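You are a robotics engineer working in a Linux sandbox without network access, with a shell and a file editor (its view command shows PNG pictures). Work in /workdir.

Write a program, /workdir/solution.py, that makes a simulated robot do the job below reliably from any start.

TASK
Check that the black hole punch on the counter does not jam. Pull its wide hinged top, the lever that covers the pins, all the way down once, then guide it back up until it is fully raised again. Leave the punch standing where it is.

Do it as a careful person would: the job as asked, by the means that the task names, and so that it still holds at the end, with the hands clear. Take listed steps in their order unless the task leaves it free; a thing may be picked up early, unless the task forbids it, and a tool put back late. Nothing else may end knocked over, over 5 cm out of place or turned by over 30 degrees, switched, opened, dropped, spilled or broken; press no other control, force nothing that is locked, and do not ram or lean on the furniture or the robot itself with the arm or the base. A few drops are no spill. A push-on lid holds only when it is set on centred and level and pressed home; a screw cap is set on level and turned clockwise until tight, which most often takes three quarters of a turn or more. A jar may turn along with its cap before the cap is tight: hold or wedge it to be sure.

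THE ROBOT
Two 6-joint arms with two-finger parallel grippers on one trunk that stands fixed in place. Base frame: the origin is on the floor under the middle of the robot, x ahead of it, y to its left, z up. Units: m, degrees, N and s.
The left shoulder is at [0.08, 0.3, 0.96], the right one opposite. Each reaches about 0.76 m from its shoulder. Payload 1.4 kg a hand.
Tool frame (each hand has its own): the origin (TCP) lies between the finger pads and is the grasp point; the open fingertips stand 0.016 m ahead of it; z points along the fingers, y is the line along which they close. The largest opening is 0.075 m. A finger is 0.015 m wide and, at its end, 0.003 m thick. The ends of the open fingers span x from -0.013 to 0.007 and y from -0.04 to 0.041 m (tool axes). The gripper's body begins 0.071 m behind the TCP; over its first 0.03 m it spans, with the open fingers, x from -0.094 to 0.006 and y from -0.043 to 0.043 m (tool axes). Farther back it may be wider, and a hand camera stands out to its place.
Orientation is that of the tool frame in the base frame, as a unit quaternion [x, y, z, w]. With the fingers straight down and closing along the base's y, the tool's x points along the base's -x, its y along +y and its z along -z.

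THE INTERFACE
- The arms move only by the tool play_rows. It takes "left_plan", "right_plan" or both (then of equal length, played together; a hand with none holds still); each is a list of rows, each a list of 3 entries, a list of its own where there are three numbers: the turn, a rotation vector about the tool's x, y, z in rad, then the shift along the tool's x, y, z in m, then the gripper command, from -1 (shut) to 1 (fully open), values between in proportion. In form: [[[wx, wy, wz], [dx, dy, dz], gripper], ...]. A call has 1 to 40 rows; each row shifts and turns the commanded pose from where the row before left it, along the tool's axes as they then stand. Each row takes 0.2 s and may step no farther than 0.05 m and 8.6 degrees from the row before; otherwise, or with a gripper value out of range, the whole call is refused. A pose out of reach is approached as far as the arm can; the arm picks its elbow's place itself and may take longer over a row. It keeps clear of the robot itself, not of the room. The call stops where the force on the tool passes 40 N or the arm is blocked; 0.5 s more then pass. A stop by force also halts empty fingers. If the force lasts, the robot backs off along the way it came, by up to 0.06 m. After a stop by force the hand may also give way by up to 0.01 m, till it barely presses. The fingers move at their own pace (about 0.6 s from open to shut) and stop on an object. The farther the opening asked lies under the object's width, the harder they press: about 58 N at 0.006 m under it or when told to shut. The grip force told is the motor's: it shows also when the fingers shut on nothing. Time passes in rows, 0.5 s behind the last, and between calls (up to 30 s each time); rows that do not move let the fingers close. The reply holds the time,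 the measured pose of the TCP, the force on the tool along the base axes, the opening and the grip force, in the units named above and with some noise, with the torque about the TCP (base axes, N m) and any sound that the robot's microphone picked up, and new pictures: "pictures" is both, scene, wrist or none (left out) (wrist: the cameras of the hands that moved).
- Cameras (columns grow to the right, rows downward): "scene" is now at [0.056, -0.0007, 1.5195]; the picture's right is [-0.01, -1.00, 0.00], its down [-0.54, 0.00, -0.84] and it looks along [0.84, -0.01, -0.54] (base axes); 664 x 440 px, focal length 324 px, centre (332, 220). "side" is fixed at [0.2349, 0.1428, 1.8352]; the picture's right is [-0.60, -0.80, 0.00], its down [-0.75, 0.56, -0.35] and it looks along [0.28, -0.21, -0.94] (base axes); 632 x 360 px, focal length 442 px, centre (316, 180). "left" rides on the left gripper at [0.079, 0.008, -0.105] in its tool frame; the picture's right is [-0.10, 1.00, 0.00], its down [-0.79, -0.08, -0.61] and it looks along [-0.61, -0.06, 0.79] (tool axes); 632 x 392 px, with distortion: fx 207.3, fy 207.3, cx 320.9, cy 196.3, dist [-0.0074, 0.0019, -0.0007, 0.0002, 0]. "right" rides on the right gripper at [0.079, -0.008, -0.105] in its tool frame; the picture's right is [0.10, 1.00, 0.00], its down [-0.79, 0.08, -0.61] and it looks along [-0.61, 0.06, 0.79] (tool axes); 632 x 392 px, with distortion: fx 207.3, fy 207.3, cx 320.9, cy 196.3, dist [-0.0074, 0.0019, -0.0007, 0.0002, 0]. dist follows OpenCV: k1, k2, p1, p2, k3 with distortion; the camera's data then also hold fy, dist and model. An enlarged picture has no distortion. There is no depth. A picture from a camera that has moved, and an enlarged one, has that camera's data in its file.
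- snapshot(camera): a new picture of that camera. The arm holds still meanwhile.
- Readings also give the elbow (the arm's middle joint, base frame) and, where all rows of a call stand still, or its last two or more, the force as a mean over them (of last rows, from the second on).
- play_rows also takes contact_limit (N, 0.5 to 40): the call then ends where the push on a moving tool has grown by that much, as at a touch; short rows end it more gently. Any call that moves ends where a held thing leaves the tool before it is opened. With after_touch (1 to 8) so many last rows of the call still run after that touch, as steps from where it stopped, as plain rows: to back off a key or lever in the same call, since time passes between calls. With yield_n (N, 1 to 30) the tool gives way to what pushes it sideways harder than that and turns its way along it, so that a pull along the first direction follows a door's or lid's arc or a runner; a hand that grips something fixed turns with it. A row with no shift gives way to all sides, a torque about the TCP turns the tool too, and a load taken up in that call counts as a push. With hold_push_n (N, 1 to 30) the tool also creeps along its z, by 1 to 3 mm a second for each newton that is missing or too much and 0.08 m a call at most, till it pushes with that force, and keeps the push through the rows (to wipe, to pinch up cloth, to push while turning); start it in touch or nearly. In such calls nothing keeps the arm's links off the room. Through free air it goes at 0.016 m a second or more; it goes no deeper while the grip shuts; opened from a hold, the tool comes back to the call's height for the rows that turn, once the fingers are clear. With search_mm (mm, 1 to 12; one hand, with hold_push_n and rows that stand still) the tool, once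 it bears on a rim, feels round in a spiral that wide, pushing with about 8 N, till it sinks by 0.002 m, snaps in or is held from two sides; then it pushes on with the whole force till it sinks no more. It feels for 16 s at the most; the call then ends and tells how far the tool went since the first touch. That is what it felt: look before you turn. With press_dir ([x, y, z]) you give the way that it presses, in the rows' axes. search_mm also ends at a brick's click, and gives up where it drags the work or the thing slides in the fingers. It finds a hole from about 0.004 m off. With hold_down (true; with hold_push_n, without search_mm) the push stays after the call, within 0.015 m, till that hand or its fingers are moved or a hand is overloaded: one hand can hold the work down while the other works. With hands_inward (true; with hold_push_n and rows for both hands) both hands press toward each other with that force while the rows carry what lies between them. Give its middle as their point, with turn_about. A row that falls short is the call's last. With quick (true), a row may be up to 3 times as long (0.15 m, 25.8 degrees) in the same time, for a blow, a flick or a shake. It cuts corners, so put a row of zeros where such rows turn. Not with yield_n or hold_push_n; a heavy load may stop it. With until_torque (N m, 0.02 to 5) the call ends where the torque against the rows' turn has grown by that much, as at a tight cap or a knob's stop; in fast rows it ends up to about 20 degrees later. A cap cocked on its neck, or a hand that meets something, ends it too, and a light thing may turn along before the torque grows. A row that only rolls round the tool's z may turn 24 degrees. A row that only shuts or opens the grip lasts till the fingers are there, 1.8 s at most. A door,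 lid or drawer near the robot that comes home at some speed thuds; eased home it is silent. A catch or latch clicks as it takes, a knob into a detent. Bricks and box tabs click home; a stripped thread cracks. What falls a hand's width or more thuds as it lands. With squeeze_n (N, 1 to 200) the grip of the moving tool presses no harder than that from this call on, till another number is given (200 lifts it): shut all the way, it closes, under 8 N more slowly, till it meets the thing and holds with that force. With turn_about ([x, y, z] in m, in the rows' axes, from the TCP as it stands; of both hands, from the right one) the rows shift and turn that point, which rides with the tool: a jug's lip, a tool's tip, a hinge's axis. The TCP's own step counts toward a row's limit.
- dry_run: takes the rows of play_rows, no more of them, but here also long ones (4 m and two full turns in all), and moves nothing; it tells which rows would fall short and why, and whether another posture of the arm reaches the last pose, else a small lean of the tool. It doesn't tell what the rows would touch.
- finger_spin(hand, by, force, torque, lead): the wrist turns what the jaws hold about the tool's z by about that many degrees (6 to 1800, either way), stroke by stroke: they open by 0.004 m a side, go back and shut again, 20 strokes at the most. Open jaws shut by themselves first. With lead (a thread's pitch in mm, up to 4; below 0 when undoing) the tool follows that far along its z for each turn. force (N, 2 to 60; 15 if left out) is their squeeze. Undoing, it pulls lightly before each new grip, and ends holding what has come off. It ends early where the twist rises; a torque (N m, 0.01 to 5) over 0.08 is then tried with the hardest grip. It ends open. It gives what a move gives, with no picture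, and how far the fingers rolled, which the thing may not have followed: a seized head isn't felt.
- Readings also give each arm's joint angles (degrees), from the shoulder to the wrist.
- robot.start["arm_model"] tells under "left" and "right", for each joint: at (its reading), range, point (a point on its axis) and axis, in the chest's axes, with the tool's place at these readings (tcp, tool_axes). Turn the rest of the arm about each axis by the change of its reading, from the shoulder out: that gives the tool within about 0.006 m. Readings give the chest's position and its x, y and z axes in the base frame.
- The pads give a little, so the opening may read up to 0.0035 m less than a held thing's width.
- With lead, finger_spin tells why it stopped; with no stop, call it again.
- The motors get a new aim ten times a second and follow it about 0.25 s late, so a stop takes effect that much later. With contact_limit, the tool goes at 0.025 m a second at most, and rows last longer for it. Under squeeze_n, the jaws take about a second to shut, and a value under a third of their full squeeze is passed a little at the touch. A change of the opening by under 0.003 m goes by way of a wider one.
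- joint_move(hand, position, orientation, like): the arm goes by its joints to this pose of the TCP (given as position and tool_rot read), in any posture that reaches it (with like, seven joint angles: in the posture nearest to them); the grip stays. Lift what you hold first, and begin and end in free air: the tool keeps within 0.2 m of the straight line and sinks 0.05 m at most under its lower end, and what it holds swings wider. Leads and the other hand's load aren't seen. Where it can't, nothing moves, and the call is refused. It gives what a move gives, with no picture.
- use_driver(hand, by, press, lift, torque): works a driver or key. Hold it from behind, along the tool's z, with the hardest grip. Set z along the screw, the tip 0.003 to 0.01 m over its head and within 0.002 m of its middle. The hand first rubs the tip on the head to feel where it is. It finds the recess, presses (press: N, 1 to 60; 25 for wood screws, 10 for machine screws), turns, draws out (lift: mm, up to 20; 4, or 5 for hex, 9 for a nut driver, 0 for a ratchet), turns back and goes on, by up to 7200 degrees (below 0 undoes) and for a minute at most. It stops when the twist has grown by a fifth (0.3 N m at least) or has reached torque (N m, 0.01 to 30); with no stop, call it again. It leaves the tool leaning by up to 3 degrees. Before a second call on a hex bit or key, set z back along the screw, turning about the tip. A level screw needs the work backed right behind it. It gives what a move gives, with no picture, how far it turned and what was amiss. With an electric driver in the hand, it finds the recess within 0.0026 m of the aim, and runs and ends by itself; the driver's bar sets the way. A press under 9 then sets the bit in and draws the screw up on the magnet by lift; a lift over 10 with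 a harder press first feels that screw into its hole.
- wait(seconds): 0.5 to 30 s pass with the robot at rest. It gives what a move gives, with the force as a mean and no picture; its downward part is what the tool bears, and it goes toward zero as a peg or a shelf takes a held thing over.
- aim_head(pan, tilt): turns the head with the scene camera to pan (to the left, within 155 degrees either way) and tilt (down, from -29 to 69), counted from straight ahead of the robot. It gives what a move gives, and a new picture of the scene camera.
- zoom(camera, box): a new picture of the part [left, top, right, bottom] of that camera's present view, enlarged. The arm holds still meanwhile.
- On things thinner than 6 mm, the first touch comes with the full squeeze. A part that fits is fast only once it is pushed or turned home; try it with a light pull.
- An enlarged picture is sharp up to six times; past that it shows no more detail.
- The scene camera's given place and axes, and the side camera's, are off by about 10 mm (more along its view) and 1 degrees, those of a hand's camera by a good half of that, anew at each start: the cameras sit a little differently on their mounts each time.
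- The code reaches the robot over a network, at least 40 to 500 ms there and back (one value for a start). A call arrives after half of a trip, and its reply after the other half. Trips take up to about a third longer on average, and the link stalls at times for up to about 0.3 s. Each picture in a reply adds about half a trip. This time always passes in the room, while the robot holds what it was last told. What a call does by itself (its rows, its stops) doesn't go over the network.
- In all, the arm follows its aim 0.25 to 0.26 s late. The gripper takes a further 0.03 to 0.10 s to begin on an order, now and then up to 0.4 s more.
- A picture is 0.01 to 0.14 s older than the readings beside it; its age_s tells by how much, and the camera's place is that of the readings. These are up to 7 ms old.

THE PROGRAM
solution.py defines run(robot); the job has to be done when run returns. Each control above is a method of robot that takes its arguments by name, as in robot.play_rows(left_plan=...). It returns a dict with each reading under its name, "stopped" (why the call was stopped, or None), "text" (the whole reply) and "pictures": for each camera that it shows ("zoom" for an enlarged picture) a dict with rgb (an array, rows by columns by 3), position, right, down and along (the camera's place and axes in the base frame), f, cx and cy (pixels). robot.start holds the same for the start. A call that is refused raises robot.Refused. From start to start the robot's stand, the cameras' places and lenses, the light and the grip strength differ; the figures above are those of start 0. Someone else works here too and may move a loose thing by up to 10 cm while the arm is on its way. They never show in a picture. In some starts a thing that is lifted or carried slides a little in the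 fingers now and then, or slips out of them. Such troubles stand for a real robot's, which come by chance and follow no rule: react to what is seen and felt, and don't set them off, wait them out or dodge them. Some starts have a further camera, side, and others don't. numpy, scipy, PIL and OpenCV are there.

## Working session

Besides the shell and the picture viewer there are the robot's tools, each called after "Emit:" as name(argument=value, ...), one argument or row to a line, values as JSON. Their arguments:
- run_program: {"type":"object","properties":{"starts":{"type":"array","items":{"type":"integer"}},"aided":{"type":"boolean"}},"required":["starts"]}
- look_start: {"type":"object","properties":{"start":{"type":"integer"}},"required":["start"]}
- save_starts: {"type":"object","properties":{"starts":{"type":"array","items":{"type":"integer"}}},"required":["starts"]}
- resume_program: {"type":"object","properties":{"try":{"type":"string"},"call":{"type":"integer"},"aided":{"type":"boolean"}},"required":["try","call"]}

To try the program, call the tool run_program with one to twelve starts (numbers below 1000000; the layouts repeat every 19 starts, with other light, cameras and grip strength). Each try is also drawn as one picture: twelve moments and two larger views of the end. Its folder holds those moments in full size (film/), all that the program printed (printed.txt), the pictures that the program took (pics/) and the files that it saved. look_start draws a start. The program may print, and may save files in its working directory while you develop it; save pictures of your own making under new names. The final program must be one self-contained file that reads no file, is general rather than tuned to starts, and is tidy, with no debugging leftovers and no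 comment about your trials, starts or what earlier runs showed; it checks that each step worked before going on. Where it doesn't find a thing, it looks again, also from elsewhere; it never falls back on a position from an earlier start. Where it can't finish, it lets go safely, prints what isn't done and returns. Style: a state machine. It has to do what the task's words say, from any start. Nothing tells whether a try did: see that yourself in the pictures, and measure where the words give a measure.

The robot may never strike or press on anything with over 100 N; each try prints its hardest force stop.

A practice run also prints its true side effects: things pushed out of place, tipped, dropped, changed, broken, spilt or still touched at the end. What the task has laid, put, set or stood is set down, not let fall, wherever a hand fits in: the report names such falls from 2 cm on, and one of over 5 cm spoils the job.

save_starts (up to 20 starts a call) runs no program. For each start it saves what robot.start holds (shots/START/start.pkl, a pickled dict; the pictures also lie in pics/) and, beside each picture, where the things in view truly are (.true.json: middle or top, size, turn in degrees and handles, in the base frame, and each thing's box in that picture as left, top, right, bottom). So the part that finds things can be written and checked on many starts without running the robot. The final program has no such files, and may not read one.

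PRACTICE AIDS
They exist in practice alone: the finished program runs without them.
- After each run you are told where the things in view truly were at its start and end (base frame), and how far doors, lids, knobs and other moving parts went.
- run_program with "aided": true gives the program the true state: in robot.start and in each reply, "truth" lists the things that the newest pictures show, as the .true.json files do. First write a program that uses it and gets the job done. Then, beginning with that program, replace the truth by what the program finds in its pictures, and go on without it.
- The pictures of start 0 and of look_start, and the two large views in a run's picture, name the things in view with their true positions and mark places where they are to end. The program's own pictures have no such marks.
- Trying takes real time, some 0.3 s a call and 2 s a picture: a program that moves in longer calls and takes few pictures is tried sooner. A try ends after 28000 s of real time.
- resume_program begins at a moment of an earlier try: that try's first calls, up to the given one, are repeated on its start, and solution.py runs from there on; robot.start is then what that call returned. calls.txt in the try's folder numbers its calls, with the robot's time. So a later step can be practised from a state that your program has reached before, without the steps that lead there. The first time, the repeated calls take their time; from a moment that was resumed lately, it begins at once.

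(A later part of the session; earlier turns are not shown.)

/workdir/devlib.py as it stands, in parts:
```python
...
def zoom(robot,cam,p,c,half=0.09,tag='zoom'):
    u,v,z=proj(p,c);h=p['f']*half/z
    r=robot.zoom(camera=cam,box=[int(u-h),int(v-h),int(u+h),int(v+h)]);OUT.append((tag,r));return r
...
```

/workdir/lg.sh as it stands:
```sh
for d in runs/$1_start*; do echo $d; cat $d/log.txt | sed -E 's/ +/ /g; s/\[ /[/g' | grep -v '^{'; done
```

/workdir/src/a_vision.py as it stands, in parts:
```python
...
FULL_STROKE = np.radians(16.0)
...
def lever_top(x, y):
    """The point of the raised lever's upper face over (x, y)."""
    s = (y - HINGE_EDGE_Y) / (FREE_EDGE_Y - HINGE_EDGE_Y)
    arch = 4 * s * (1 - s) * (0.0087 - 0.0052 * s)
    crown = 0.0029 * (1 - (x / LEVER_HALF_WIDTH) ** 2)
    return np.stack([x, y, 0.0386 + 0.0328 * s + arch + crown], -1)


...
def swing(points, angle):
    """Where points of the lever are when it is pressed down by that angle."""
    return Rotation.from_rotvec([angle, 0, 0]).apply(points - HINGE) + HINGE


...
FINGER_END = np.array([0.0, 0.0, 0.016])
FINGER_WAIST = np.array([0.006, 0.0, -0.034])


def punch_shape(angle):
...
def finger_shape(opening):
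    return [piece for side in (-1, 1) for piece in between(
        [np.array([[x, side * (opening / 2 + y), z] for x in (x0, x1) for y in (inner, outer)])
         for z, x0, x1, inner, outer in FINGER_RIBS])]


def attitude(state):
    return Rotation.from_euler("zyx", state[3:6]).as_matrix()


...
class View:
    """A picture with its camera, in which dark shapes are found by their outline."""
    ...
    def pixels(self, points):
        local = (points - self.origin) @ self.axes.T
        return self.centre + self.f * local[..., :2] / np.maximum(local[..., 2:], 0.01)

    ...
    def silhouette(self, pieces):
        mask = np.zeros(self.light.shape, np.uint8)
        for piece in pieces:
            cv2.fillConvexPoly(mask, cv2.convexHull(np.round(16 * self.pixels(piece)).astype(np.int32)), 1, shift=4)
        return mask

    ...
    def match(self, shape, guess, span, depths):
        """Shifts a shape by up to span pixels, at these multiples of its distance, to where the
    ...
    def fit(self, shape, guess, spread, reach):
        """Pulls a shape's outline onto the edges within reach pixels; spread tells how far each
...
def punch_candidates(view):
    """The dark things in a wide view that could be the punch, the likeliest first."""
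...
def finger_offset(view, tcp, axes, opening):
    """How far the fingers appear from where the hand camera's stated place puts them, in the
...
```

```bash
cd /workdir && cp src/b_arm.py src/old_b_arm.txt && cat > src/b_arm.py <<'E'


# ---------------------------------------------------------------- moving

UP = np.array([0.0, 0.0, 1.0])
FULL_OPENING = 0.075
STIFFNESS = np.array([80.0, 80.0, 80.0, 10.0, 10.0, 10.0])  # N m per radian of lag, shoulder to wrist
READY = np.radians([0, -8, 102, 46, 90, 0])                 # hand drawn back, above counter height
STRAIGHTEST_ELBOW = np.radians(33)
STEEPEST_FINGERS = np.radians(46)
JOINT_MARGIN = np.radians(3)


class Stopped(Exception):
    """A move ended before its last row."""


class Arm:
    """One arm, moved in joint space. Rows are relative, so it keeps track of its own command.
    It works with one finger over the other: upper is the side of the tool's y that is on top,
    heading the way the fingers point, and the tip is the end of the upper finger."""

    def __init__(self, robot, hand):
        self.robot, self.hand, self.reply = robot, hand, robot.start
        model = robot.start["arm_model"][hand]
        chest, chest_axes = np.array(robot.start["chest position"]), np.array(robot.start["chest axes"])
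        self.real = [i for i, axis in enumerate(model["axis"]) if any(axis)]
        self.home = np.radians(model["at"])[self.real]
        self.lowest, self.highest = np.radians(model["range"])[self.real].T
        self.pivots = np.array(model["point"])[self.real] @ chest_axes + chest
        self.spindles = np.array(model["axis"])[self.real] @ chest_axes
        self.home_tcp = np.array(model["tcp"]) @ chest_axes + chest
        self.home_axes = Rotation.from_matrix((np.array(model["tool_axes"]) @ chest_axes).T).as_matrix()
        self.command = self.home.copy()
        self.opening, self.squeezing = FULL_OPENING, False
        self.upper, self.heading = 1, 0.0

    @property
    def joints(self):
        return np.radians(self.reply[self.hand + "_joint angles"])[self.real]

    @property
    def width(self):
        return self.reply[self.hand + "_width"]

    def pose(self, reply):
        return np.array(reply[self.hand + "_position"]), Rotation.from_quat(reply[self.hand + "_tool_rot"]).as_matrix()

    def chain(self, joints):
        """The TCP, the tool's axes (as columns), and a point and the direction of each joint's axis."""
        turn, shift, pivots, spindles = np.eye(3), np.zeros(3), [], []
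        steps = Rotation.from_rotvec(self.spindles * (joints - self.home)[:, None]).as_matrix()
        for pivot, spindle, step in zip(self.pivots, self.spindles, steps):
            pivots.append(turn @ pivot + shift)
            spindles.append(turn @ spindle)
            shift = shift + turn @ (pivot - step @ pivot)
            turn = turn @ step
        return turn @ self.home_tcp + shift, turn @ self.home_axes, np.array(pivots), np.array(spindles)

    def tip_of(self, tcp, axes):
        return tcp + axes @ (FINGER_END + [0, self.upper * self.opening / 2, 0])

    def tip_at(self, joints):
        return self.tip_of(*self.chain(joints)[:2])

    def posture(self, tip, roll=0.0):
        """The joints that bring the tip nearest to that point, with the fingers as steep as the
        reach allows and rolled about their length as far as the wrist allows."""
        def misses(joints):
            tcp, axes = self.chain(joints)[:2]
            x, y, z = Rotation.from_rotvec(-self.heading * UP).apply(axes.T)
            return np.r_[20 * (self.tip_of(tcp, axes) - tip),
                         np.arctan2(z[1], z[0]),
                         min(STEEPEST_FINGERS + np.arcsin(z[2]), 10 * (joints[2] - STRAIGHTEST_ELBOW)),
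                         min(roll - np.arctan2(x[2], self.upper * y[2]),
                             self.highest[5] - JOINT_MARGIN - abs(joints[5]))]

        way = tip - self.pivots[0]
        mirror = np.sign(self.spindles[0, 2])
        guess = np.r_[mirror * np.arctan2(way[1], way[0]), np.radians([45, 50, 35, 90, 90 * mirror * self.upper])]
        return np.clip(least_squares(misses, guess, method="lm").x, self.lowest, self.highest)

    def shortfall(self, tip):
        return np.linalg.norm(self.tip_at(self.posture(tip)) - tip)

    def pressing(self, joints, force):
        """The command with which the soft joints, standing at these angles, give that force at the tip."""
        _, _, pivots, spindles = self.chain(joints)
        return joints + np.cross(spindles, self.tip_at(joints) - pivots) @ force / STIFFNESS

    def follow(self, postures, **options):
        grip = -1.0 if self.squeezing else 2 * self.opening / FULL_OPENING - 1
        poses = [self.chain(joints)[:2] for joints in [self.command] + postures]
        rows = [[Rotation.from_matrix(axes.T @ next_axes).as_rotvec().tolist(), ((next_tcp - tcp) @ axes).tolist(), grip]
                for (tcp, axes), (next_tcp, next_axes) in zip(poses, poses[1:])]
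        self.reply = self.robot.play_rows(**{self.hand + "_plan": rows}, **options)
        self.arrive(postures[-1])

    def glide(self, goal, rows=6, rest=2, **options):
        """Eases over to the goal in at least so many rows, and rests there."""
        rows = int(np.clip(np.degrees(np.linalg.norm(goal - self.command)) / 5, rows, 40 - rest))
        shares = np.append(0.5 - 0.5 * np.cos(np.linspace(0, np.pi, rows + 1)[1:]), np.ones(rest))
        self.follow([self.command + share * (goal - self.command) for share in shares], **options)

    def pin(self):
        """Sets the robot's commanded pose to the one kept here. For free air only."""
        tcp, axes = self.chain(self.command)[:2]
        self.reply = self.robot.joint_move(hand=self.hand, position=tcp.tolist(),
                                           orientation=Rotation.from_matrix(axes).as_quat().tolist())
        self.arrive(self.command)

    def arrive(self, goal):
        if self.reply["stopped"]:
            self.command = self.joints
            raise Stopped(self.reply["stopped"])
        self.command = goal
E
cat > src/c_main.py <<'E'


# ---------------------------------------------------------------- the job

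GRIP_SPOT = np.array([-0.039, -0.039])  # upper fingertip on the lever, near a corner of its free edge
GRIP_SKEW = np.radians(21)              # the fingers point this much from along the hinge toward it
GRIP_WIDTHS = (0.011, 0.025)            # openings at which the lever's corner is well between the pads
APPROACH_OPENING = 0.04
SQUEEZE = 9.0
HOVER, NEAR, CLOSE = 0.08, 0.035, 0.015  # heights of the tip over the lever

TOUCH_FORCE = 2.0                       # the lever's spring holds this much without giving way
SPRING_FORCE = 10.0                     # and about this much at the end of its stroke
PULL_FORCES = (13.0, 16.0, 20.0)        # tried in turn until the lever is down
FORWARD_SHARE = 0.7                     # pushing along the arm as well spares the soft wrist
STROKE_ROLL = np.radians(24)            # keeps the upper pad on the lever's very edge
LAG_ALLOWED = 0.043                     # by how much a move may end short of its command,
LAG_PER_NEWTON = 0.004                  # more under load,
LAG_PER_RADIAN = 0.115                  # and less where the hand points higher than it reads

GOOD_FIT = 0.75
DOWN_FROM = FULL_STROKE - np.radians(0.5)
THUD_FROM = FULL_STROKE / 4
UP_TO = np.radians(1.5)
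IN_PLACE = 0.02
HEAD_SWEEP = ((0, 40), (40, 40), (-40, 40), (0, 60), (0, 20), (80, 40), (-80, 40))
MOST_VISITS = 6


class Unfinished(Exception):
    """The job cannot go on."""


class Job:
    """A state machine: each state is a method that does one step, checks it and names the next."""

    def __init__(self, robot):
        self.robot = robot
        self.arms = [Arm(robot, hand) for hand in ("right", "left")]
        self.arm = None           # the arm at work
        self.offsets = {}         # for each hand, the correction of its camera's place
        self.punch = None         # the punch's state as last seen
        self.place = None         # where it was seen before it was touched
        self.level = None         # its axes, as it stands on the counter
        self.spot = None          # where on it the tip belongs
        self.aim = None           # where the tip is sent to; once it grips, where it took hold
        self.force = 0.0          # how hard it presses down
        self.pulled = self.raised = False

    # ---- looking

    def wide_views(self):
        if self.punch is None:
            yield View(self.robot.start["pictures"]["scene"])
        for pan, tilt in HEAD_SWEEP:
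            yield View(self.robot.aim_head(pan=pan, tilt=tilt)["pictures"]["scene"])
        if "side" in self.robot.start["pictures"]:
            yield View(self.robot.snapshot(camera="side")["pictures"]["side"])

    def look_closely(self, guess):
        """Turns the head to a guessed punch and fits it in an enlarged picture."""
        way = guess[:3] - self.robot.start["pictures"]["scene"]["position"]
        pan, tilt = np.degrees([np.arctan2(way[1], way[0]), np.arctan2(-way[2], np.hypot(*way[:2]))])
        reply = self.robot.aim_head(pan=float(np.clip(pan, -150, 150)), tilt=float(np.clip(tilt, -25, 68)))
        view = View(reply["pictures"]["scene"])
        half = view.size / 8
        middle = np.clip(view.pixels(guess[:3] + 0.03 * UP), half, view.size - half)
        box = np.r_[middle - half, middle + half].astype(int).tolist()
        view = View(self.robot.zoom(camera="scene", box=box)["pictures"]["zoom"])
        _, state = view.match(punch_shape, guess, 80, (0.92, 0.96, 1.0, 1.04, 1.08))
        return view.fit(punch_shape, state, [0.05, 0.05, 0.05, 0.2, 0.01, 0.01, 0.01], 10)

    def look_by_hand(self, angle=0.0):
        """Finds the punch anew in the hand's newest picture, with the lever near that angle.
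        Gives the way from the tip to its spot on the raised lever; None if the punch isn't seen."""
        arm = self.arm
        tcp, axes = arm.pose(arm.reply)
        view = View(arm.reply["pictures"][arm.hand])
        view.origin -= axes @ self.offsets[arm.hand]
        fingers = view.silhouette([piece @ axes.T + tcp for piece in finger_shape(arm.width)])
        view.hidden = cv2.dilate(fingers, np.ones((7, 7), np.uint8))
        view.hidden[int(view.pixels(tcp + axes @ FINGER_ROOT)[1]):] = 1
        for span, depths in ((20, (0.95, 1.0, 1.05)), (70, np.linspace(0.8, 1.2, 5)), (200, np.geomspace(0.6, 1.7, 12))):
            _, state = view.match(punch_shape, np.r_[self.punch[:6], angle], span, depths)
            share, state = view.fit(punch_shape, state, [0.02, 0.02, 0.02, 0.06, 0.06, 0.06, 0.1], 10)
            if share > GOOD_FIT:
                self.punch = state
                return self.level @ (self.spot - (arm.tip_of(tcp, axes) - state[:3]) @ attitude(state))
        return None

    # ---- working the lever

    def over(self, point, height):
        """A place above a point from which the fingers have a free way down to it."""
        back = -np.array([np.cos(self.arm.heading), np.sin(self.arm.heading), 0])
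        return point + height * UP + 0.5 * max(height - NEAR, 0) * back

    def push(self, joints):
        """The force on the lever for each newton that presses it down."""
        return FORWARD_SHARE * np.cross(self.arm.chain(joints)[3][1], UP) - UP

    def stroke(self, *legs):
        """The commands that follow the lever along its arc while the force goes, leg by leg, to a
        value in a number of rows."""
        commands = []
        for goal, rows in legs:
            for force in np.linspace(self.force, goal, rows + 1)[1:]:
                share = np.interp(force, (TOUCH_FORCE, SPRING_FORCE), (0, 1))
                tip = self.aim + self.level @ (swing(self.spot, share * FULL_STROKE) - self.spot)
                joints = self.arm.posture(tip, share * STROKE_ROLL)
                commands.append(self.arm.pressing(joints, force * self.push(joints)))
            self.force = goal
        return commands

    def steady_force(self):
        """The greatest force with which a move can end without the arm counting as blocked."""
        arm = self.arm
        joints = arm.posture(self.aim + self.level @ (swing(self.spot, FULL_STROKE) - self.spot), STROKE_ROLL)
        push = self.push(joints)
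        tcp, _, _, spindles = arm.chain(joints)
        lag = np.linalg.norm(arm.chain(arm.pressing(joints, push))[0] - tcp)
        pitch_error = Rotation.from_matrix(attitude(self.punch) @ self.level.T).as_rotvec() @ spindles[1]
        return (LAG_ALLOWED - LAG_PER_RADIAN * pitch_error) / max(lag - LAG_PER_NEWTON * np.linalg.norm(push), 1e-4)

    def let_go(self):
        """Takes the load off, opens the fingers and draws them out, back and up."""
        arm = self.arm
        if self.force > TOUCH_FORCE:
            arm.follow(self.stroke((0.0, 20)))
        self.force, arm.squeezing, arm.opening = 0.0, False, APPROACH_OPENING
        arm.glide(arm.command, rows=1)
        self.aim = self.over(arm.tip_at(arm.joints), NEAR) - 0.03 * arm.pose(arm.reply)[1][:, 2]
        arm.glide(arm.posture(self.aim), rows=8, pictures="wrist")

    def draw_back(self):
        self.arm.glide(READY, rows=14)
        self.arm.pin()

    # ---- states

    def find(self):
        for view in self.wide_views():
            for _, guess in punch_candidates(view)[:4]:
                share, state = self.look_closely(guess)
                if share > GOOD_FIT:
                    self.punch = state
                    self.level = Rotation.from_rotvec(state[3] * UP).as_matrix()
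                    return self.choose_hand
        raise Unfinished("the punch is not to be seen")

    def choose_hand(self):
        """Takes the hand and the corner of the lever for which the wrist stays straightest."""
        options = []
        for arm in self.arms:
            for side in (1, -1):
                spot = lever_top(*GRIP_SPOT * (side, 1))
                arm.upper, arm.heading = side, self.punch[3] + np.pi / 2 - side * (np.pi / 2 - GRIP_SKEW)
                point = self.punch[:3] + self.level @ spot
                if arm.shortfall(point) < 0.01:
                    options.append((abs(arm.posture(point)[4] - READY[4]), arm, side, arm.heading, spot))
        if not options:
            raise Unfinished("neither hand reaches the lever")
        _, self.arm, self.arm.upper, self.arm.heading, self.spot = min(options, key=lambda option: option[0])
        self.draw_back()
        return self.reach if self.arm.hand in self.offsets else self.calibrate

    def calibrate(self):
        """Learns from the sight of its own fingers how the hand's camera sits on its mount."""
        arm, reply = self.arm, self.robot.start
        for roll in np.radians([45, -45, 90, 0]):
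            offset = finger_offset(View(reply["pictures"][arm.hand]), *arm.pose(reply), reply[arm.hand + "_width"])
            if offset is not None:
                self.offsets[arm.hand] = offset
                return self.reach
            arm.glide(np.r_[READY[:5], roll], pictures="wrist")
            reply = arm.reply
        raise Unfinished("the hand's camera doesn't show the fingers")

    def reach(self):
        self.arm.opening = APPROACH_OPENING
        self.aim = self.over(self.punch[:3] + self.level @ self.spot, HOVER)
        self.arm.glide(self.arm.posture(self.aim), squeeze_n=SQUEEZE, pictures="wrist")
        return self.align

    def align(self):
        """Steers the tip by the hand's camera to just over its spot."""
        arm = self.arm
        for _ in range(10):
            way = self.look_by_hand()
            if way is None:
                break
            miss = np.hypot(*way[:2])
            if miss < 0.004 and -way[2] < (NEAR + CLOSE) / 2:
                self.aim = arm.tip_at(arm.joints) + way
                self.place = self.punch[:3]
                return self.touch
            self.aim = self.over(self.aim + way, CLOSE if miss < 0.01 else NEAR)
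            if arm.shortfall(self.aim) > 0.01:
                break
            arm.glide(arm.posture(self.aim), pictures="wrist")
        return self.start_over

    def touch(self):
        """Rests the upper finger on the lever, with the lower one under its edge."""
        arm = self.arm
        for _ in range(3):
            arm.glide(arm.pressing(arm.posture(self.aim), -TOUCH_FORCE * UP), pictures="wrist")
            way = self.look_by_hand()
            if way is None or np.linalg.norm(way) > 0.012:
                break
            if np.hypot(*way[:2]) < 0.004:
                self.aim[2] = arm.tip_at(arm.joints)[2]
                return self.grip
            self.aim[:2] += 0.8 * way[:2]
            arm.glide(arm.posture(self.over(self.aim, CLOSE)))
        return self.try_again

    def grip(self):
        """Brings the lower finger up to the lever and squeezes lightly."""
        arm = self.arm
        arm.opening = np.mean(GRIP_WIDTHS)
        centred = arm.pressing(arm.posture(self.aim), -TOUCH_FORCE * UP)
        arm.opening = GRIP_WIDTHS[1] + 0.001
        arm.glide(centred, rows=3, rest=0)
        arm.squeezing = True
        arm.glide(centred, rows=4)
        if not GRIP_WIDTHS[0] < arm.width < GRIP_WIDTHS[1]:
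            return self.try_again
        arm.opening = arm.width
        self.aim, self.force = arm.tip_at(arm.joints), TOUCH_FORCE
        return self.pull

    def pull(self):
        """Pulls the lever down onto its stop. It is there if it is seen there or heard to arrive."""
        for force in PULL_FORCES:
            steady = min(force, self.steady_force())
            self.arm.follow(self.stroke((force, 12), (force, 4), (steady, 1 + int(force - steady))), pictures="wrist")
            seen = self.look_by_hand(np.interp(steady, (TOUCH_FORCE, SPRING_FORCE), (0, FULL_STROKE))) is not None
            heard = "thud" in self.arm.reply["text"]
            if seen and self.punch[6] > (THUD_FROM if heard else DOWN_FROM):
                self.pulled = True
                return self.guide_up
        raise Unfinished("the lever doesn't go all the way down; it may be jammed")

    def guide_up(self):
        """Lets the lever rise slowly in the grip, and lifts it lightly if it stays behind."""
        for force, rows in ((0.0, 22), (-1.0, 3), (-2.0, 3)):
            self.arm.follow(self.stroke((force, rows), (force, 2)), pictures="wrist")
            if self.look_by_hand() is not None and self.punch[6] < UP_TO:
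                break
        return self.release

    def release(self):
        self.let_go()
        return self.verify

    def verify(self):
        """Sees that the lever stays up by itself and that the punch stands where it stood."""
        for _ in range(3):
            if self.look_by_hand() is not None and self.punch[6] < UP_TO:
                self.raised = True
                if np.hypot(*(self.punch[:2] - self.place[:2])) > IN_PLACE:
                    raise Unfinished("the punch has not stayed in its place")
                return self.finish
            self.aim = self.over(self.aim, CLOSE)
            self.arm.glide(self.arm.posture(self.aim), pictures="wrist")
        raise Unfinished("the lever is not seen fully raised; it may be jammed")

    def finish(self):
        self.arm.glide(READY)
        print("The lever went all the way down and is fully raised again: the punch does not jam.")

    def try_again(self):
        self.let_go()
        return self.start_over

    def start_over(self):
        self.arm.glide(self.arm.posture(self.over(self.arm.tip_at(self.arm.joints), HOVER)))
        self.arm.glide(READY)
        return self.find

    # ---- running

    def after_stop(self, state):
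        """A stop takes the load off the arm. A lever that has been down is not pulled again."""
        self.force = 0.0
        self.pulled |= state == self.pull and "thud" in self.arm.reply["text"]
        return self.release if self.pulled else self.try_again

    def give_up(self, reason):
        for _ in range(2 if self.arm else 0):
            with suppress(Stopped, self.robot.Refused):
                if not np.allclose(self.arm.command[:5], READY[:5], atol=0.2):
                    self.let_go()
                    self.arm.glide(READY)
                break
            self.force = 0.0
        steps = {"pulling the lever all the way down": self.pulled, "guiding it back up": self.raised}
        print(f"Not finished: {reason}.", *(f"Not done: {step}." for step, done in steps.items() if not done))

    def run(self):
        state, visits = self.find, Counter()
        try:
            while state:
                visits[state] += 1
                if visits[state] > MOST_VISITS:
                    raise Unfinished("the hand gets no good hold of the lever")
                try:
                    state = state()
                except Stopped:
                    state = self.after_stop(state)
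        except (Unfinished, self.robot.Refused) as reason:
            self.give_up(reason)


def run(robot):
    Job(robot).run()
E
python - <<'E'
s=open('/workdir/src/a_vision.py').read()
if 'Counter' not in s:
    s='''"""Checks a hole punch: grips its lever, pulls it all the way down once and guides it back up."""

from collections import Counter
from contextlib import suppress

'''+s
    s=s.replace("FINGER_WAIST = np.array([0.006, 0.0, -0.034])\n","FINGER_WAIST = np.array([0.006, 0.0, -0.034])\nFINGER_ROOT = np.array([0.006, 0.0, -0.05])\n")
    open('/workdir/src/a_vision.py','w').write(s)
E
cat > devlog.py <<'E'


# ======== development logging (not part of the final file)
import pickle,time as _t
np.set_printoptions(precision=1,suppress=True,linewidth=200)
_OUT=[];_LOG=[]
def _L(*a): _LOG.append(' '.join(str(x) for x in a))
def _thing(r,n):
    l=[o for o in r.get('truth',[]) if o['name']==n]
    return l[0] if l else {}
def _wrap(name):
    f=getattr(Job,name)
    def g(self):
        self._s=name
        try: return f(self)
        except Exception as e: _L('!!',name,type(e).__name__,str(e)[:80]);raise
        finally:
            if name=='grip': _L('grip w',self.arm.width)
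            if name in('try_again','start_over'): _L('>>',name)
    g.__name__=name;setattr(Job,name,g)
for _n in 'find choose_hand calibrate reach align touch grip pull guide_up release verify finish try_again start_over'.split(): _wrap(_n)
_fit=View.fit
def _f(self,*a):
    r=_fit(self,*a);View.sh.append(round(float(r[0]),2));return r
View.fit=_f;View.sh=[]
_lc=Job.look_closely
def _g(self,guess):
    r=_lc(self,guess);_L('zoom',round(r[0],2),1000*r[1][:3],np.degrees(r[1][3:]),'from',1000*guess[:3]);return r
Job.look_closely=_g
_lh=Job.look_by_hand
def _h(self,angle=0.):
    View.sh=[];w=_lh(self,angle);a=self.arm;r=a.reply;_OUT.append((self._s,dict(r,fit=(self.offsets[a.hand],self.punch))))
    x=''
    if self._s in('pull','guide_up'):
        dq=np.degrees(a.command-a.joints);pos=1000*np.linalg.norm(a.chain(a.command)[0]-a.pose(r)[0])
        x=f"F{self.force:.1f} dq {dq[1:5]} pos {pos:.0f} w {a.width} {'THUD' if 'thud' in r['text'] else ''}"
        if w is not None: w2=self.spot-swing(self.spot-w@self.level,-self.punch[6]);x+=f' slip {-1000*w2[:2]}'
    if self._s=='touch': x=f"{a.hand} q {np.degrees(a.joints).round().astype(int)} tilt {np.degrees(self.punch[3:6])} dz {1000*(self.punch[2]-.91):.0f}"
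    if self._s=='verify': x=f"moved {1000*(self.punch[:3]-self.place)}"
    _L(self._s,View.sh,None if w is None else -1000*w,f'seen {np.degrees(self.punch[6]):.1f}',_thing(r,'hole punch lever').get('now',''),x,'REACH' if 'out of reach' in r['text'] else '')
    return w
Job.look_by_hand=_h
def run(robot):
    t=_t.process_time()
    try: Job(robot).run()
    finally:
        _L('cpu',round(_t.process_time()-t,1));open('log.txt','w').write('\n'.join(_LOG)+'\n');pickle.dump(_OUT,open('out.pkl','wb'))
E
cat > mk.sh <<'E'
cd /workdir; cat src/a_vision.py src/b_arm.py src/c_main.py "$@" > solution.py
E
bash mk.sh && python - <<'E'
import pickle,time,numpy as np
np.set_printoptions(precision=1,suppress=True,linewidth=200)
exec(open('/workdir/solution.py').read())
class R: start=pickle.load(open('/workdir/shots/10/start.pkl','rb'))
Job.draw_back=lambda s:None
for x,y,yaw in [(.72,.03,0),(.67,.03,0),(.67,-.02,0),(.72,.13,0),(.72,-.07,0),(.67,-.12,0),(.82,.03,0),(.79,.1,0),(.77,.03,0),(.6,.03,0),(.72,.03,20),(.72,.03,-20),(.67,0,180),(.67,0,-90),(.67,0,60),(.67,.3,0)]:
    j=Job(R);j.punch=np.r_[x,y,.91,np.radians(yaw),0,0,0];j.level=attitude(j.punch)
    t=time.time()
    try: j.choose_hand()
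    except Unfinished as e: print(x,y,yaw,e);continue
    a=j.arm;a.opening=.016;j.aim=j.punch[:3]+j.level@j.spot;t1=time.time()-t
    j.force=2;t=time.time();c=j.stroke((13,12))
    print(x,y,yaw,a.hand,a.upper,np.degrees(a.posture(j.aim)),np.degrees(c[-1]),'steady %.1f'%j.steady_force(),'t %.2f %.2f'%(t1,time.time()-t))
E
```

```text
0.72 0.03 0 right 1 [21.5 58.5 33.  41.6 90.4 90.4] [ 21.3  60.1  50.1  41.1  93.6 113.8] steady 10.5 t 0.06 0.07
0.67 0.03 0 right 1 [23.6 43.6 58.  34.4 91.8 91.9] [ 23.4  45.7  74.3  30.6  94.6 114.4] steady 13.3 t 0.04 0.06
0.67 -0.02 0 right 1 [18.2 38.4 66.7 30.9 88.1 88. ] [ 17.8  41.1  81.6  27.4  92.  111.5] steady 15.2 t 0.07 0.06
0.72 0.13 0 right 1 [31.  63.5 33.  25.6 98.5 95.3] [ 30.7  71.2  36.7  39.6  98.7 113.7] steady 6.8 t 0.05 0.08
0.72 -0.07 0 right 1 [11.3 49.9 46.8 39.7 83.3 83. ] [ 10.6  50.6  66.1  33.7  88.6 106.4] steady 13.0 t 0.05 0.06
0.67 -0.12 0 right 1 [ 6.5 33.1 75.1 28.7 80.  79.4] [  5.5  36.1  88.5  24.8  86.2 102.8] steady 19.9 t 0.06 0.07
0.82 0.03 0 right 1 [18.1 73.5 33.  -5.5 87.1 89.4] [ 17.7  80.6  37.2  18.   90.6 111.1] steady 4.4 t 0.05 0.12
0.79 0.1 0 right 1 [25.4 72.8 33.  -3.3 94.3 90.9] [ 25.2  80.   37.2  19.7  95.8 113. ] steady 4.4 t 0.06 0.11
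0.77 0.03 0 right 1 [19.7 63.8 33.  24.3 88.9 89.3] [ 19.4  71.4  36.6  38.9  92.5 112.2] steady 6.9 t 0.05 0.09
0.6 0.03 0 right 1 [27.2 27.3 84.2 24.7 94.3 94.5] [ 27.1  30.9  96.2  22.8  96.4 114.3] steady 20.0 t 0.05 0.07
0.72 0.03 20 right 1 [14.7 62.8 33.  29.7 68.1 75.1] [13.9 70.2 36.3 40.9 78.9 96.2] steady 9.0 t 0.05 0.07
0.72 0.03 -20 right 1 [ 28.8  58.   33.   46.1 109.8 110. ] [ 28.4  62.1  43.4  47.8 106.4 113.9] steady 12.3 t 0.05 0.10
0.67 0 180 left -1 [20.4 40.3 63.7 32.  89.6 89.6] [ 20.1  42.7  79.1  28.5  93.  113. ] steady 14.4 t 0.06 0.06
0.67 0 -90 right -1 [  18.4   51.5   39.6   57.3   57.6 -115. ] [  18.3   52.8   54.7   50.    63.7 -113.9] steady 25.1 t 0.05 0.08
0.67 0 60 right 1 [  5.7  79.4  33.  -23.4  26.   91.4] [  4.3  87.7  36.2 -10.   36.3 109.3] steady 11.4 t 0.06 0.17
0.67 0.3 0 right 1 [ 46.   79.1  32.9 -21.9 109.8  89.7] [ 46.4  87.6  37.4   1.5 108.9 111.1] steady 3.6 t 0.06 0.15
```

```bash
cd /workdir && python - <<'E'
s=open('src/b_arm.py').read()
s=s.replace('''    def posture(self, tip, roll=0.0):
        """The joints that bring the tip nearest to that point, with the fingers as steep as the
        reach allows and rolled about their length as far as the wrist allows."""''','''    def posture(self, tip, pitch=FINGER_PITCH, roll=0.0):
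        """The joints that bring the tip nearest to that point, with the fingers pitched down as far
        as the reach allows and rolled about their length as far as the wrist allows."""''')
s=s.replace("STEEPEST_FINGERS = np.radians(46)","FINGER_PITCH, LEAST_PITCH = np.radians([46, 10])").replace("min(STEEPEST_FINGERS +","min(pitch +")
s=s.replace('''    def shortfall(self, tip):
        return np.linalg.norm(self.tip_at(self.posture(tip)) - tip)
''','''    def reaches(self, tip):
        tcp, axes = self.chain(self.posture(tip))[:2]
        return np.linalg.norm(self.tip_of(tcp, axes) - tip) < 0.005 and -axes[2, 2] > np.sin(LEAST_PITCH)

    def push(self, joints):
        """The force to give for each newton downward: pushing along the arm too spares the soft wrist."""
        return FORWARD_SHARE * np.cross(self.chain(joints)[3][1], UP) - UP
''')
s=s.replace('''    def follow(self''','''    def strain(self, joints):
        """How much of the lag that a move may end with is used up by each newton of that push."""
        push = self.push(joints)
        lag = self.chain(self.pressing(joints, push))[0] - self.chain(joints)[0]
        return max(np.linalg.norm(lag) - LAG_PER_NEWTON * np.linalg.norm(push), 0.002)

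    def follow(self''')
s=s.replace("JOINT_MARGIN = np.radians(3)\n","""JOINT_MARGIN = np.radians(3)
FORWARD_SHARE = 0.7
LAG_ALLOWED = 0.043      # a move that ends farther from its command may count as blocked;
LAG_PER_NEWTON = 0.004   # under load it may lag more,
LAG_PER_RADIAN = 0.115   # and less where the hand truly points higher than it reads
""")
open('src/b_arm.py','w').write(s)
s=open('src/c_main.py').read()
import re
s=re.sub(r"FORWARD_SHARE = .*\n","",s);s=re.sub(r"LAG_\w+ = .*\n","",s)
s=s.replace("STROKE_ROLL = np.radians(24)            # keeps the upper pad on the lever's very edge\n","STROKE_ROLL = np.radians(24)            # keeps the upper pad on the lever's very edge\nSTROKE_PITCH = np.radians(8)            # the fingers get steeper as their tips sink\n")
i=s.index("    def push(self");j=s.index("    def let_go")
s=s[:i]+'''    def on_lever(self, share):
        """The posture that holds the lever at that share of its stroke."""
        tip = self.aim + self.level @ (swing(self.spot, share * FULL_STROKE) - self.spot)
        return self.arm.posture(tip, FINGER_PITCH + share * STROKE_PITCH, share * STROKE_ROLL)

    def stroke(self, *legs):
        """Follows the lever along its arc while the force goes, leg by leg, to a value in a number
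        of rows. Gives the lever's angle as seen then; None if it isn't seen."""
        commands = []
        for goal, rows in legs:
            for force in np.linspace(self.force, goal, rows + 1)[1:]:
                joints = self.on_lever(stroke_share(force))
                commands.append(self.arm.pressing(joints, force * self.arm.push(joints)))
            self.force = goal
        self.arm.follow(commands, pictures="wrist")
        return None if self.look_by_hand(stroke_share(self.force) * FULL_STROKE) is None else self.punch[6]

    def steady_force(self):
        """The greatest force with which a move can end without the arm counting as blocked. The
        punch stands level, so its seeming lean tells how far the hand's pitch is misread."""
        joints = self.on_lever(1.0)
        lean = Rotation.from_matrix(attitude(self.punch) @ self.level.T).as_rotvec() @ self.arm.chain(joints)[3][1]
        return (LAG_ALLOWED - LAG_PER_RADIAN * lean) / self.arm.strain(joints)

'''+s[j:]
s=s.replace("            arm.follow(self.stroke((0.0, 20)))","            self.stroke((0.0, 20))")
s=s.replace('''class Job:''','''def stroke_share(force):
    """How far down the lever is expected under that force."""
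    return np.interp(force, (TOUCH_FORCE, SPRING_FORCE), (0, 1))


class Job:''')
s=s.replace('''        """Takes the hand and the corner of the lever for which the wrist stays straightest."""''','''        """Takes the hand and the corner of the lever with the least strain and the straightest wrist."""''')
s=s.replace('''                if arm.shortfall(point) < 0.01:
                    options.append((abs(arm.posture(point)[4] - READY[4]), arm, side, arm.heading, spot))''','''                if arm.reaches(point):
                    joints = arm.posture(point)
                    cost = arm.strain(joints) * (1 + abs(joints[4] - READY[4]))
                    options.append((cost, arm, side, arm.heading, spot))''')
s=s.replace('''            self.aim = self.over(self.aim + way, CLOSE if miss < 0.01 else NEAR)
            if arm.shortfall(self.aim) > 0.01:
                break
''','''            if not arm.reaches(self.aim + way):
                break
            self.aim = self.over(self.aim + way, CLOSE if miss < 0.01 else NEAR)
''')
i=s.index("            self.arm.follow(self.stroke((force, 12)");j=s.index("                self.pulled = True")
s=s[:i]+'''            angle = self.stroke((force, 12), (force, 4), (steady, 1 + int(force - steady)))
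            heard = "thud" in self.arm.reply["text"]
            if angle is not None and angle > (THUD_FROM if heard else DOWN_FROM):
'''+s[j:]
s=s.replace('''            self.arm.follow(self.stroke((force, rows), (force, 2)), pictures="wrist")
            if self.look_by_hand() is not None and self.punch[6] < UP_TO:
                break''','''            angle = self.stroke((force, rows), (force, 2))
            if angle is not None and angle < UP_TO:
                break''')
open('src/c_main.py','w').write(s)
E
cat > tik.py <<'E'
import pickle,time,numpy as np
np.set_printoptions(precision=0,suppress=True,linewidth=200)
exec(open('/workdir/solution.py').read())
np.set_printoptions(precision=0)
class R: start=pickle.load(open('/workdir/shots/10/start.pkl','rb'))
Job.draw_back=lambda s:None
for x,y,yaw in [(.72,.03,0),(.67,.03,0),(.67,-.02,0),(.72,.13,0),(.67,.13,0),(.82,.03,0),(.79,.1,0),(.72,.03,-20),(.67,0,60),(.67,.3,0)]:
    j=Job(R);j.punch=np.r_[x,y,.91,np.radians(yaw),0,0,0];j.level=attitude(j.punch)
    try: j.choose_hand()
    except Unfinished as e: print(x,y,yaw,e);continue
    a=j.arm;a.opening=.016;j.aim=j.punch[:3]+j.level@j.spot
    print(x,y,yaw,a.hand,a.upper,np.degrees(a.posture(j.aim)),np.degrees(j.on_lever(1)),'steady %.1f'%j.steady_force())
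E
bash mk.sh devlog.py && python tik.py
```

```text
0.72 0.03 0 right 1 [22. 59. 33. 42. 90. 90.] [ 22.  60.  33.  47.  90. 114.] steady 12.0
0.67 0.03 0 right 1 [24. 44. 58. 34. 92. 92.] [ 24.  47.  54.  44.  91. 115.] steady 20.3
0.67 -0.02 0 right 1 [18. 38. 67. 31. 88. 88.] [ 18.  41.  63.  39.  88. 112.] steady 21.5
0.72 0.13 0 right 1 [31. 63. 33. 26. 98. 95.] [ 31.  65.  33.  30.  98. 115.] steady 6.8
0.67 0.13 0 left 1 [ 34.  60.  33.  50. 131. -49.] [ 35.  61.  33.  54. 127. -69.] steady 16.2
0.82 0.03 0 right 1 [18. 74. 33. -6. 87. 89.] [ 18.  74.  33.   3.  87. 113.] steady 4.4
0.79 0.1 0 right 1 [25. 73. 33. -3. 94. 91.] [ 25.  73.  33.   4.  94. 115.] steady 4.4
0.72 0.03 -20 right 1 [ 29.  58.  33.  46. 110. 110.] [ 28.  59.  33.  49. 108. 115.] steady 13.2
0.67 0 60 neither hand reaches the lever
0.67 0.3 0 left 1 [ 15.  38.  66.  38. 114. -62.] [ 15.  41.  63.  45. 110. -83.] steady 21.5
```

Emit:
run_program(
  starts=[10,3,2],
  aided=true,
)

```text
start 10: the program ran to its end; ended at 46 s after 15 calls; force stops 0; side effects: none; picture: runs/025_start10/film.png
truly, at the start (base frame, m): hole punch lever middle [0.72, 0.02, 0.968], turned to -0.0 degrees (shut 0.0, open 16.0); kitchen scale tare button middle [0.672, -0.275, 0.929], slid to -0.0 (shut 0.0, open 0.002); marker pen middle [0.698, 0.38, 0.919], turned -20.0 degrees; button middle [0.698, -0.5, 0.912], turned 0.0 degrees; kitchen scale middle [0.758, -0.22, 0.919], turned -90.0 degrees; hole punch middle [0.72, 0.03, 0.929], turned 0.0 degrees; wire handle middle [0.82, 0.228, 0.935], turned to 0.0 degrees (shut 0.0, open 155.0); clip jaw middle [0.834, 0.246, 0.935], turned to -0.0 degrees (shut 0.0, open 38.0)
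truly, at the end (base frame, m): hole punch lever middle [0.722, 0.022, 0.968], turned to -0.0 degrees (shut 0.0, open 16.0); kitchen scale tare button middle [0.672, -0.275, 0.929], slid to -0.0 (shut 0.0, open 0.002); marker pen middle [0.698, 0.38, 0.919], turned -20.0 degrees; button middle [0.698, -0.5, 0.912], turned 0.0 degrees; kitchen scale middle [0.758, -0.22, 0.919], turned -90.0 degrees; hole punch middle [0.723, 0.032, 0.929], turned -2.0 degrees; wire handle middle [0.82, 0.228, 0.935], turned to 0.0 degrees (shut 0.0, open 155.0); clip jaw middle [0.834, 0.246, 0.935], turned to -0.0 degrees (shut 0.0, open 38.0)
truly, parts that move: hole punch lever turns from 0 (shut) to 16 (open) degrees: -0 at the start, -0 to 15.1 on the way, -0 at the end; kitchen scale tare button slides from 0 (shut) to 2 (open) mm: -0 at the start, -0 to -0 on the way, -0 at the end; wire handle turns from 0 (shut) to 155 (open) degrees: 0 at the start, 0 to 0 on the way, 0 at the end; clip jaw turns from 0 (shut) to 38 (open) degrees: -0 at the start, -0 to -0 on the way, -0 at the end; wire handle turns from 0 (shut) to 155 (open) degrees: 0 at the start, 0 to 0 on the way, 0 at the end; wire handle turns from 0 (shut) to 155 (open) degrees: 0 at the start, 0 to 0 on the way, 0 at the end
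The lever went all the way down and is fully raised again: the punch does not jam.

start 3: the program ran to its end; ended at 52 s after 15 calls; force stops 0; side effects: none; picture: runs/025_start3/film.png
truly, at the start (base frame, m): hole punch lever middle [0.67, 0.02, 0.968], turned to -0.0 degrees (shut 0.0, open 16.0); kitchen scale tare button middle [0.622, -0.275, 0.929], slid to -0.0 (shut 0.0, open 0.002); marker pen middle [0.648, 0.38, 0.919], turned -20.0 degrees; button middle [0.648, -0.5, 0.912], turned 0.0 degrees; kitchen scale middle [0.708, -0.22, 0.919], turned -90.0 degrees; hole punch middle [0.67, 0.03, 0.929], turned 0.0 degrees; wire handle middle [0.77, 0.228, 0.935], turned to 0.0 degrees (shut 0.0, open 155.0); clip jaw middle [0.784, 0.246, 0.935], turned to -0.0 degrees (shut 0.0, open 38.0); binder clip middle [0.791, 0.244, 0.935], turned 80.0 degrees; top right counter drawer middle [0.774, -0.443, 0.778], slid to 0.0 (shut 0.0, open 0.475); wire handle middle [0.805, 0.222, 0.935], turned to 0.0 degrees (shut 0.0, open 155.0); backing card middle [0.678, 0.63, 0.91], turned -85.0 degrees; right counter cupboard door middle [0.577, 0.148, 0.51], turned to 0.0 degrees (shut 0.0, open 94.0); thread spool middle [0.668, -0.65, 0.931], turned 0.0 degrees; small bowl middle [0.818, -0.44, 0.945], turned 0.0 degrees
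truly, at the end (base frame, m): hole punch lever middle [0.671, 0.021, 0.968], turned to -0.0 degrees (shut 0.0, open 16.0); kitchen scale tare button middle [0.622, -0.275, 0.929], slid to -0.0 (shut 0.0, open 0.002); marker pen middle [0.648, 0.38, 0.919], turned -20.0 degrees; kitchen scale middle [0.708, -0.22, 0.919], turned -90.0 degrees; button middle [0.648, -0.5, 0.912], turned 0.0 degrees; hole punch middle [0.672, 0.031, 0.929], turned -1.0 degrees; wire handle middle [0.77, 0.228, 0.935], turned to 0.0 degrees (shut 0.0, open 155.0); clip jaw middle [0.784, 0.246, 0.935], turned to -0.0 degrees (shut 0.0, open 38.0); binder clip middle [0.791, 0.244, 0.935], turned 80.0 degrees; wire handle middle [0.805, 0.222, 0.935], turned to 0.0 degrees (shut 0.0, open 155.0); backing card middle [0.678, 0.63, 0.91], turned -85.0 degrees; right counter cupboard door middle [0.577, 0.148, 0.51], turned to 0.0 degrees (shut 0.0, open 94.0); small bowl middle [0.818, -0.44, 0.945], turned 0.0 degrees
truly, parts that move: hole punch lever turns from 0 (shut) to 16 (open) degrees: -0 at the start, -0 to 16 on the way, -0 at the end; kitchen scale tare button slides from 0 (shut) to 2 (open) mm: -0 at the start, -0 to -0 on the way, -0 at the end; wire handle turns from 0 (shut) to 155 (open) degrees: 0 at the start, 0 to 0 on the way, 0 at the end; clip jaw turns from 0 (shut) to 38 (open) degrees: -0 at the start, -0 to -0 on the way, -0 at the end; top right counter drawer slides from 0 (shut) to 475 (open) mm: 0 at the start, 0 to 0 on the way, 0 at the end; wire handle turns from 0 (shut) to 155 (open) degrees: 0 at the start, 0 to 0 on the way, 0 at the end; right counter cupboard door turns from 0 (shut) to 94 (open) degrees: 0 at the start, 0 to 0 on the way, 0 at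 the end
The lever went all the way down and is fully raised again: the punch does not jam.

start 2: the program ran to its end; ended at 44 s after 15 calls; force stops 0; side effects: none; picture: runs/025_start2/film.png
truly, at the start (base frame, m): hole punch lever middle [0.67, -0.03, 0.968], turned to -0.0 degrees (shut 0.0, open 16.0); kitchen scale tare button middle [0.622, -0.325, 0.929], slid to -0.0 (shut 0.0, open 0.002); marker pen middle [0.648, 0.33, 0.919], turned -20.0 degrees; kitchen scale middle [0.708, -0.27, 0.919], turned -90.0 degrees; button middle [0.648, -0.55, 0.912], turned 0.0 degrees; wire handle middle [0.77, 0.178, 0.935], turned to 0.0 degrees (shut 0.0, open 155.0); backing card middle [0.678, 0.58, 0.91], turned -85.0 degrees; hole punch middle [0.67, -0.02, 0.929], turned 0.0 degrees; clip jaw middle [0.784, 0.196, 0.935], turned to -0.0 degrees (shut 0.0, open 38.0); binder clip middle [0.791, 0.194, 0.935], turned 80.0 degrees; wire handle middle [0.805, 0.172, 0.935], turned to 0.0 degrees (shut 0.0, open 155.0); top right counter drawer middle [0.774, -0.493, 0.778], slid to 0.0 (shut 0.0, open 0.475)
truly, at the end (base frame, m): hole punch lever middle [0.673, -0.029, 0.968], turned to -0.0 degrees (shut 0.0, open 16.0); kitchen scale tare button middle [0.622, -0.325, 0.929], slid to -0.0 (shut 0.0, open 0.002); marker pen middle [0.648, 0.33, 0.919], turned -20.0 degrees; kitchen scale middle [0.708, -0.27, 0.919], turned -90.0 degrees; button middle [0.648, -0.55, 0.912], turned 0.0 degrees; wire handle middle [0.77, 0.178, 0.935], turned to 0.0 degrees (shut 0.0, open 155.0); backing card middle [0.678, 0.58, 0.91], turned -85.0 degrees; clip jaw middle [0.784, 0.196, 0.935], turned to -0.0 degrees (shut 0.0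, open 38.0); hole punch middle [0.673, -0.018, 0.929], turned -1.0 degrees; binder clip middle [0.791, 0.194, 0.935], turned 80.0 degrees; wire handle middle [0.805, 0.172, 0.935], turned to 0.0 degrees (shut 0.0, open 155.0)
truly, parts that move: hole punch lever turns from 0 (shut) to 16 (open) degrees: -0 at the start, -0 to 16 on the way, -0 at the end; kitchen scale tare button slides from 0 (shut) to 2 (open) mm: -0 at the start, -0 to -0 on the way, -0 at the end; wire handle turns from 0 (shut) to 155 (open) degrees: 0 at the start, 0 to 0 on the way, 0 at the end; clip jaw turns from 0 (shut) to 38 (open) degrees: -0 at the start, -0 to -0 on the way, -0 at the end; wire handle turns from 0 (shut) to 155 (open) degrees: 0 at the start, 0 to 0 on the way, 0 at the end; top right counter drawer slides from 0 (shut) to 475 (open) mm: 0 at the start, 0 to 0 on the way, 0 at the end
The lever went all the way down and is fully raised again: the punch does not jam.
```

```bash
cd /workdir && bash lg.sh 025; cat runs/025*/printed.txt
```

```text
runs/025_start10
zoom 1.0 [724.9 29.8 923.5] [0.6 -0.2 -0.6 -0.3] from [726.5 26.1 920.2]
align [0.98] [-29.1 -9. 110.9] seen -0.0 -0.0 
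align [0.95] [0.5 0.8 42.6] seen 0.5 -0.0 
align [0.9] [0.4 3. 8.3] seen -0.3 -0.0 
touch [0.9] [-0.3 2.8 4.5] seen -0.3 -0.0 right q [21 60 34 40 90 89] tilt [-0.6 3.5 -0.8] dz -17 
grip w 0.017
pull [0.93] [-1.2 -5. -14.4] seen 15.8 15.1 F9.3 dq [4.2 2.1 4.4 2.4] pos 80 w 0.0189 THUD slip [-1.3 4.2] 
guide_up [0.89] [-6.4 6.9 4.4] seen -0.1 -0.0 F0.0 dq [-0.2 0.3 0.6 0.6] pos 7 w 0.0147 slip [-6.4 6.9] 
verify [0.99] [-17.1 -3.1 54.9] seen -0.0 -0.0 moved [0. 2.1 -0.6] 
cpu 2.8
runs/025_start2
zoom 0.98 [669.8 -8. 908.5] [0.3 0.2 0.1 -0. ] from [672.7 -7.4 906. ]
align [1.0] [-35.8 4.6 96.4] seen -0.2 -0.0 
align [0.99] [0.4 6.5 41.4] seen -0.2 -0.0 
align [0.98] [1.3 0.7 11.7] seen -0.1 -0.0 
touch [0.95] [-0.1 0. 3.3] seen -0.1 -0.0 right q [17 39 70 27 87 87] tilt [-1. 3.7 -0.4] dz -17 
grip w 0.0167
pull [0.97] [-3.4 -11.7 -16.8] seen 16.1 16.0 F13.0 dq [5.4 2.7 2. 3.8] pos 83 w 0.0164 THUD slip [-3.4 -2.8] 
guide_up [0.95] [-4.5 -2.2 4.6] seen -0.1 -0.0 F0.0 dq [-0.1 0.7 -0.6 0.7] pos 3 w 0.0143 slip [-4.6 -2.3] 
verify [0.98] [-14.9 -9.2 55.2] seen 0.7 -0.0 moved [0. 1.7 -0.1] 
cpu 2.9
runs/025_start3
zoom 1.0 [673.4 34.5 926.7] [0.4 -0.3 -0.6 -0.3] from [680.1 37.8 923.1]
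align [0.99] [-27.8 -2.5 106.5] seen 0.0 -0.0 
align [0.99] [-1.4 6.6 43.6] seen -0.2 -0.0 
align [0.99] [3.4 0.5 8.8] seen 0.2 -0.0 
touch [0.99] [3. 0.9 3.8] seen 1.0 1.0 right q [22 43 63 29 91 91] tilt [-1.4 1.9 1.6] dz -6 
grip w 0.0164
pull [0.96] [-1.5 -10.5 -15.1] seen 15.8 16.0 F13.0 dq [5.7 2.3 3.1 2.6] pos 86 w 0.0178 THUD slip [-1.5 -1.4] 
guide_up [0.97] [-3.4 -2.4 5.3] seen 0.2 -0.0 F0.0 dq [0.2 -0.3 0.5 0.7] pos 2 w 0.015 slip [-3.4 -2.2] 
verify [0.98] [-15. -7.1 56.5] seen -0.1 -0.0 moved [0. 4.5 -0.3] 
cpu 2.5
The lever went all the way down and is fully raised again: the punch does not jam.
The lever went all the way down and is fully raised again: the punch does not jam.
The lever went all the way down and is fully raised again: the punch does not jam.
```

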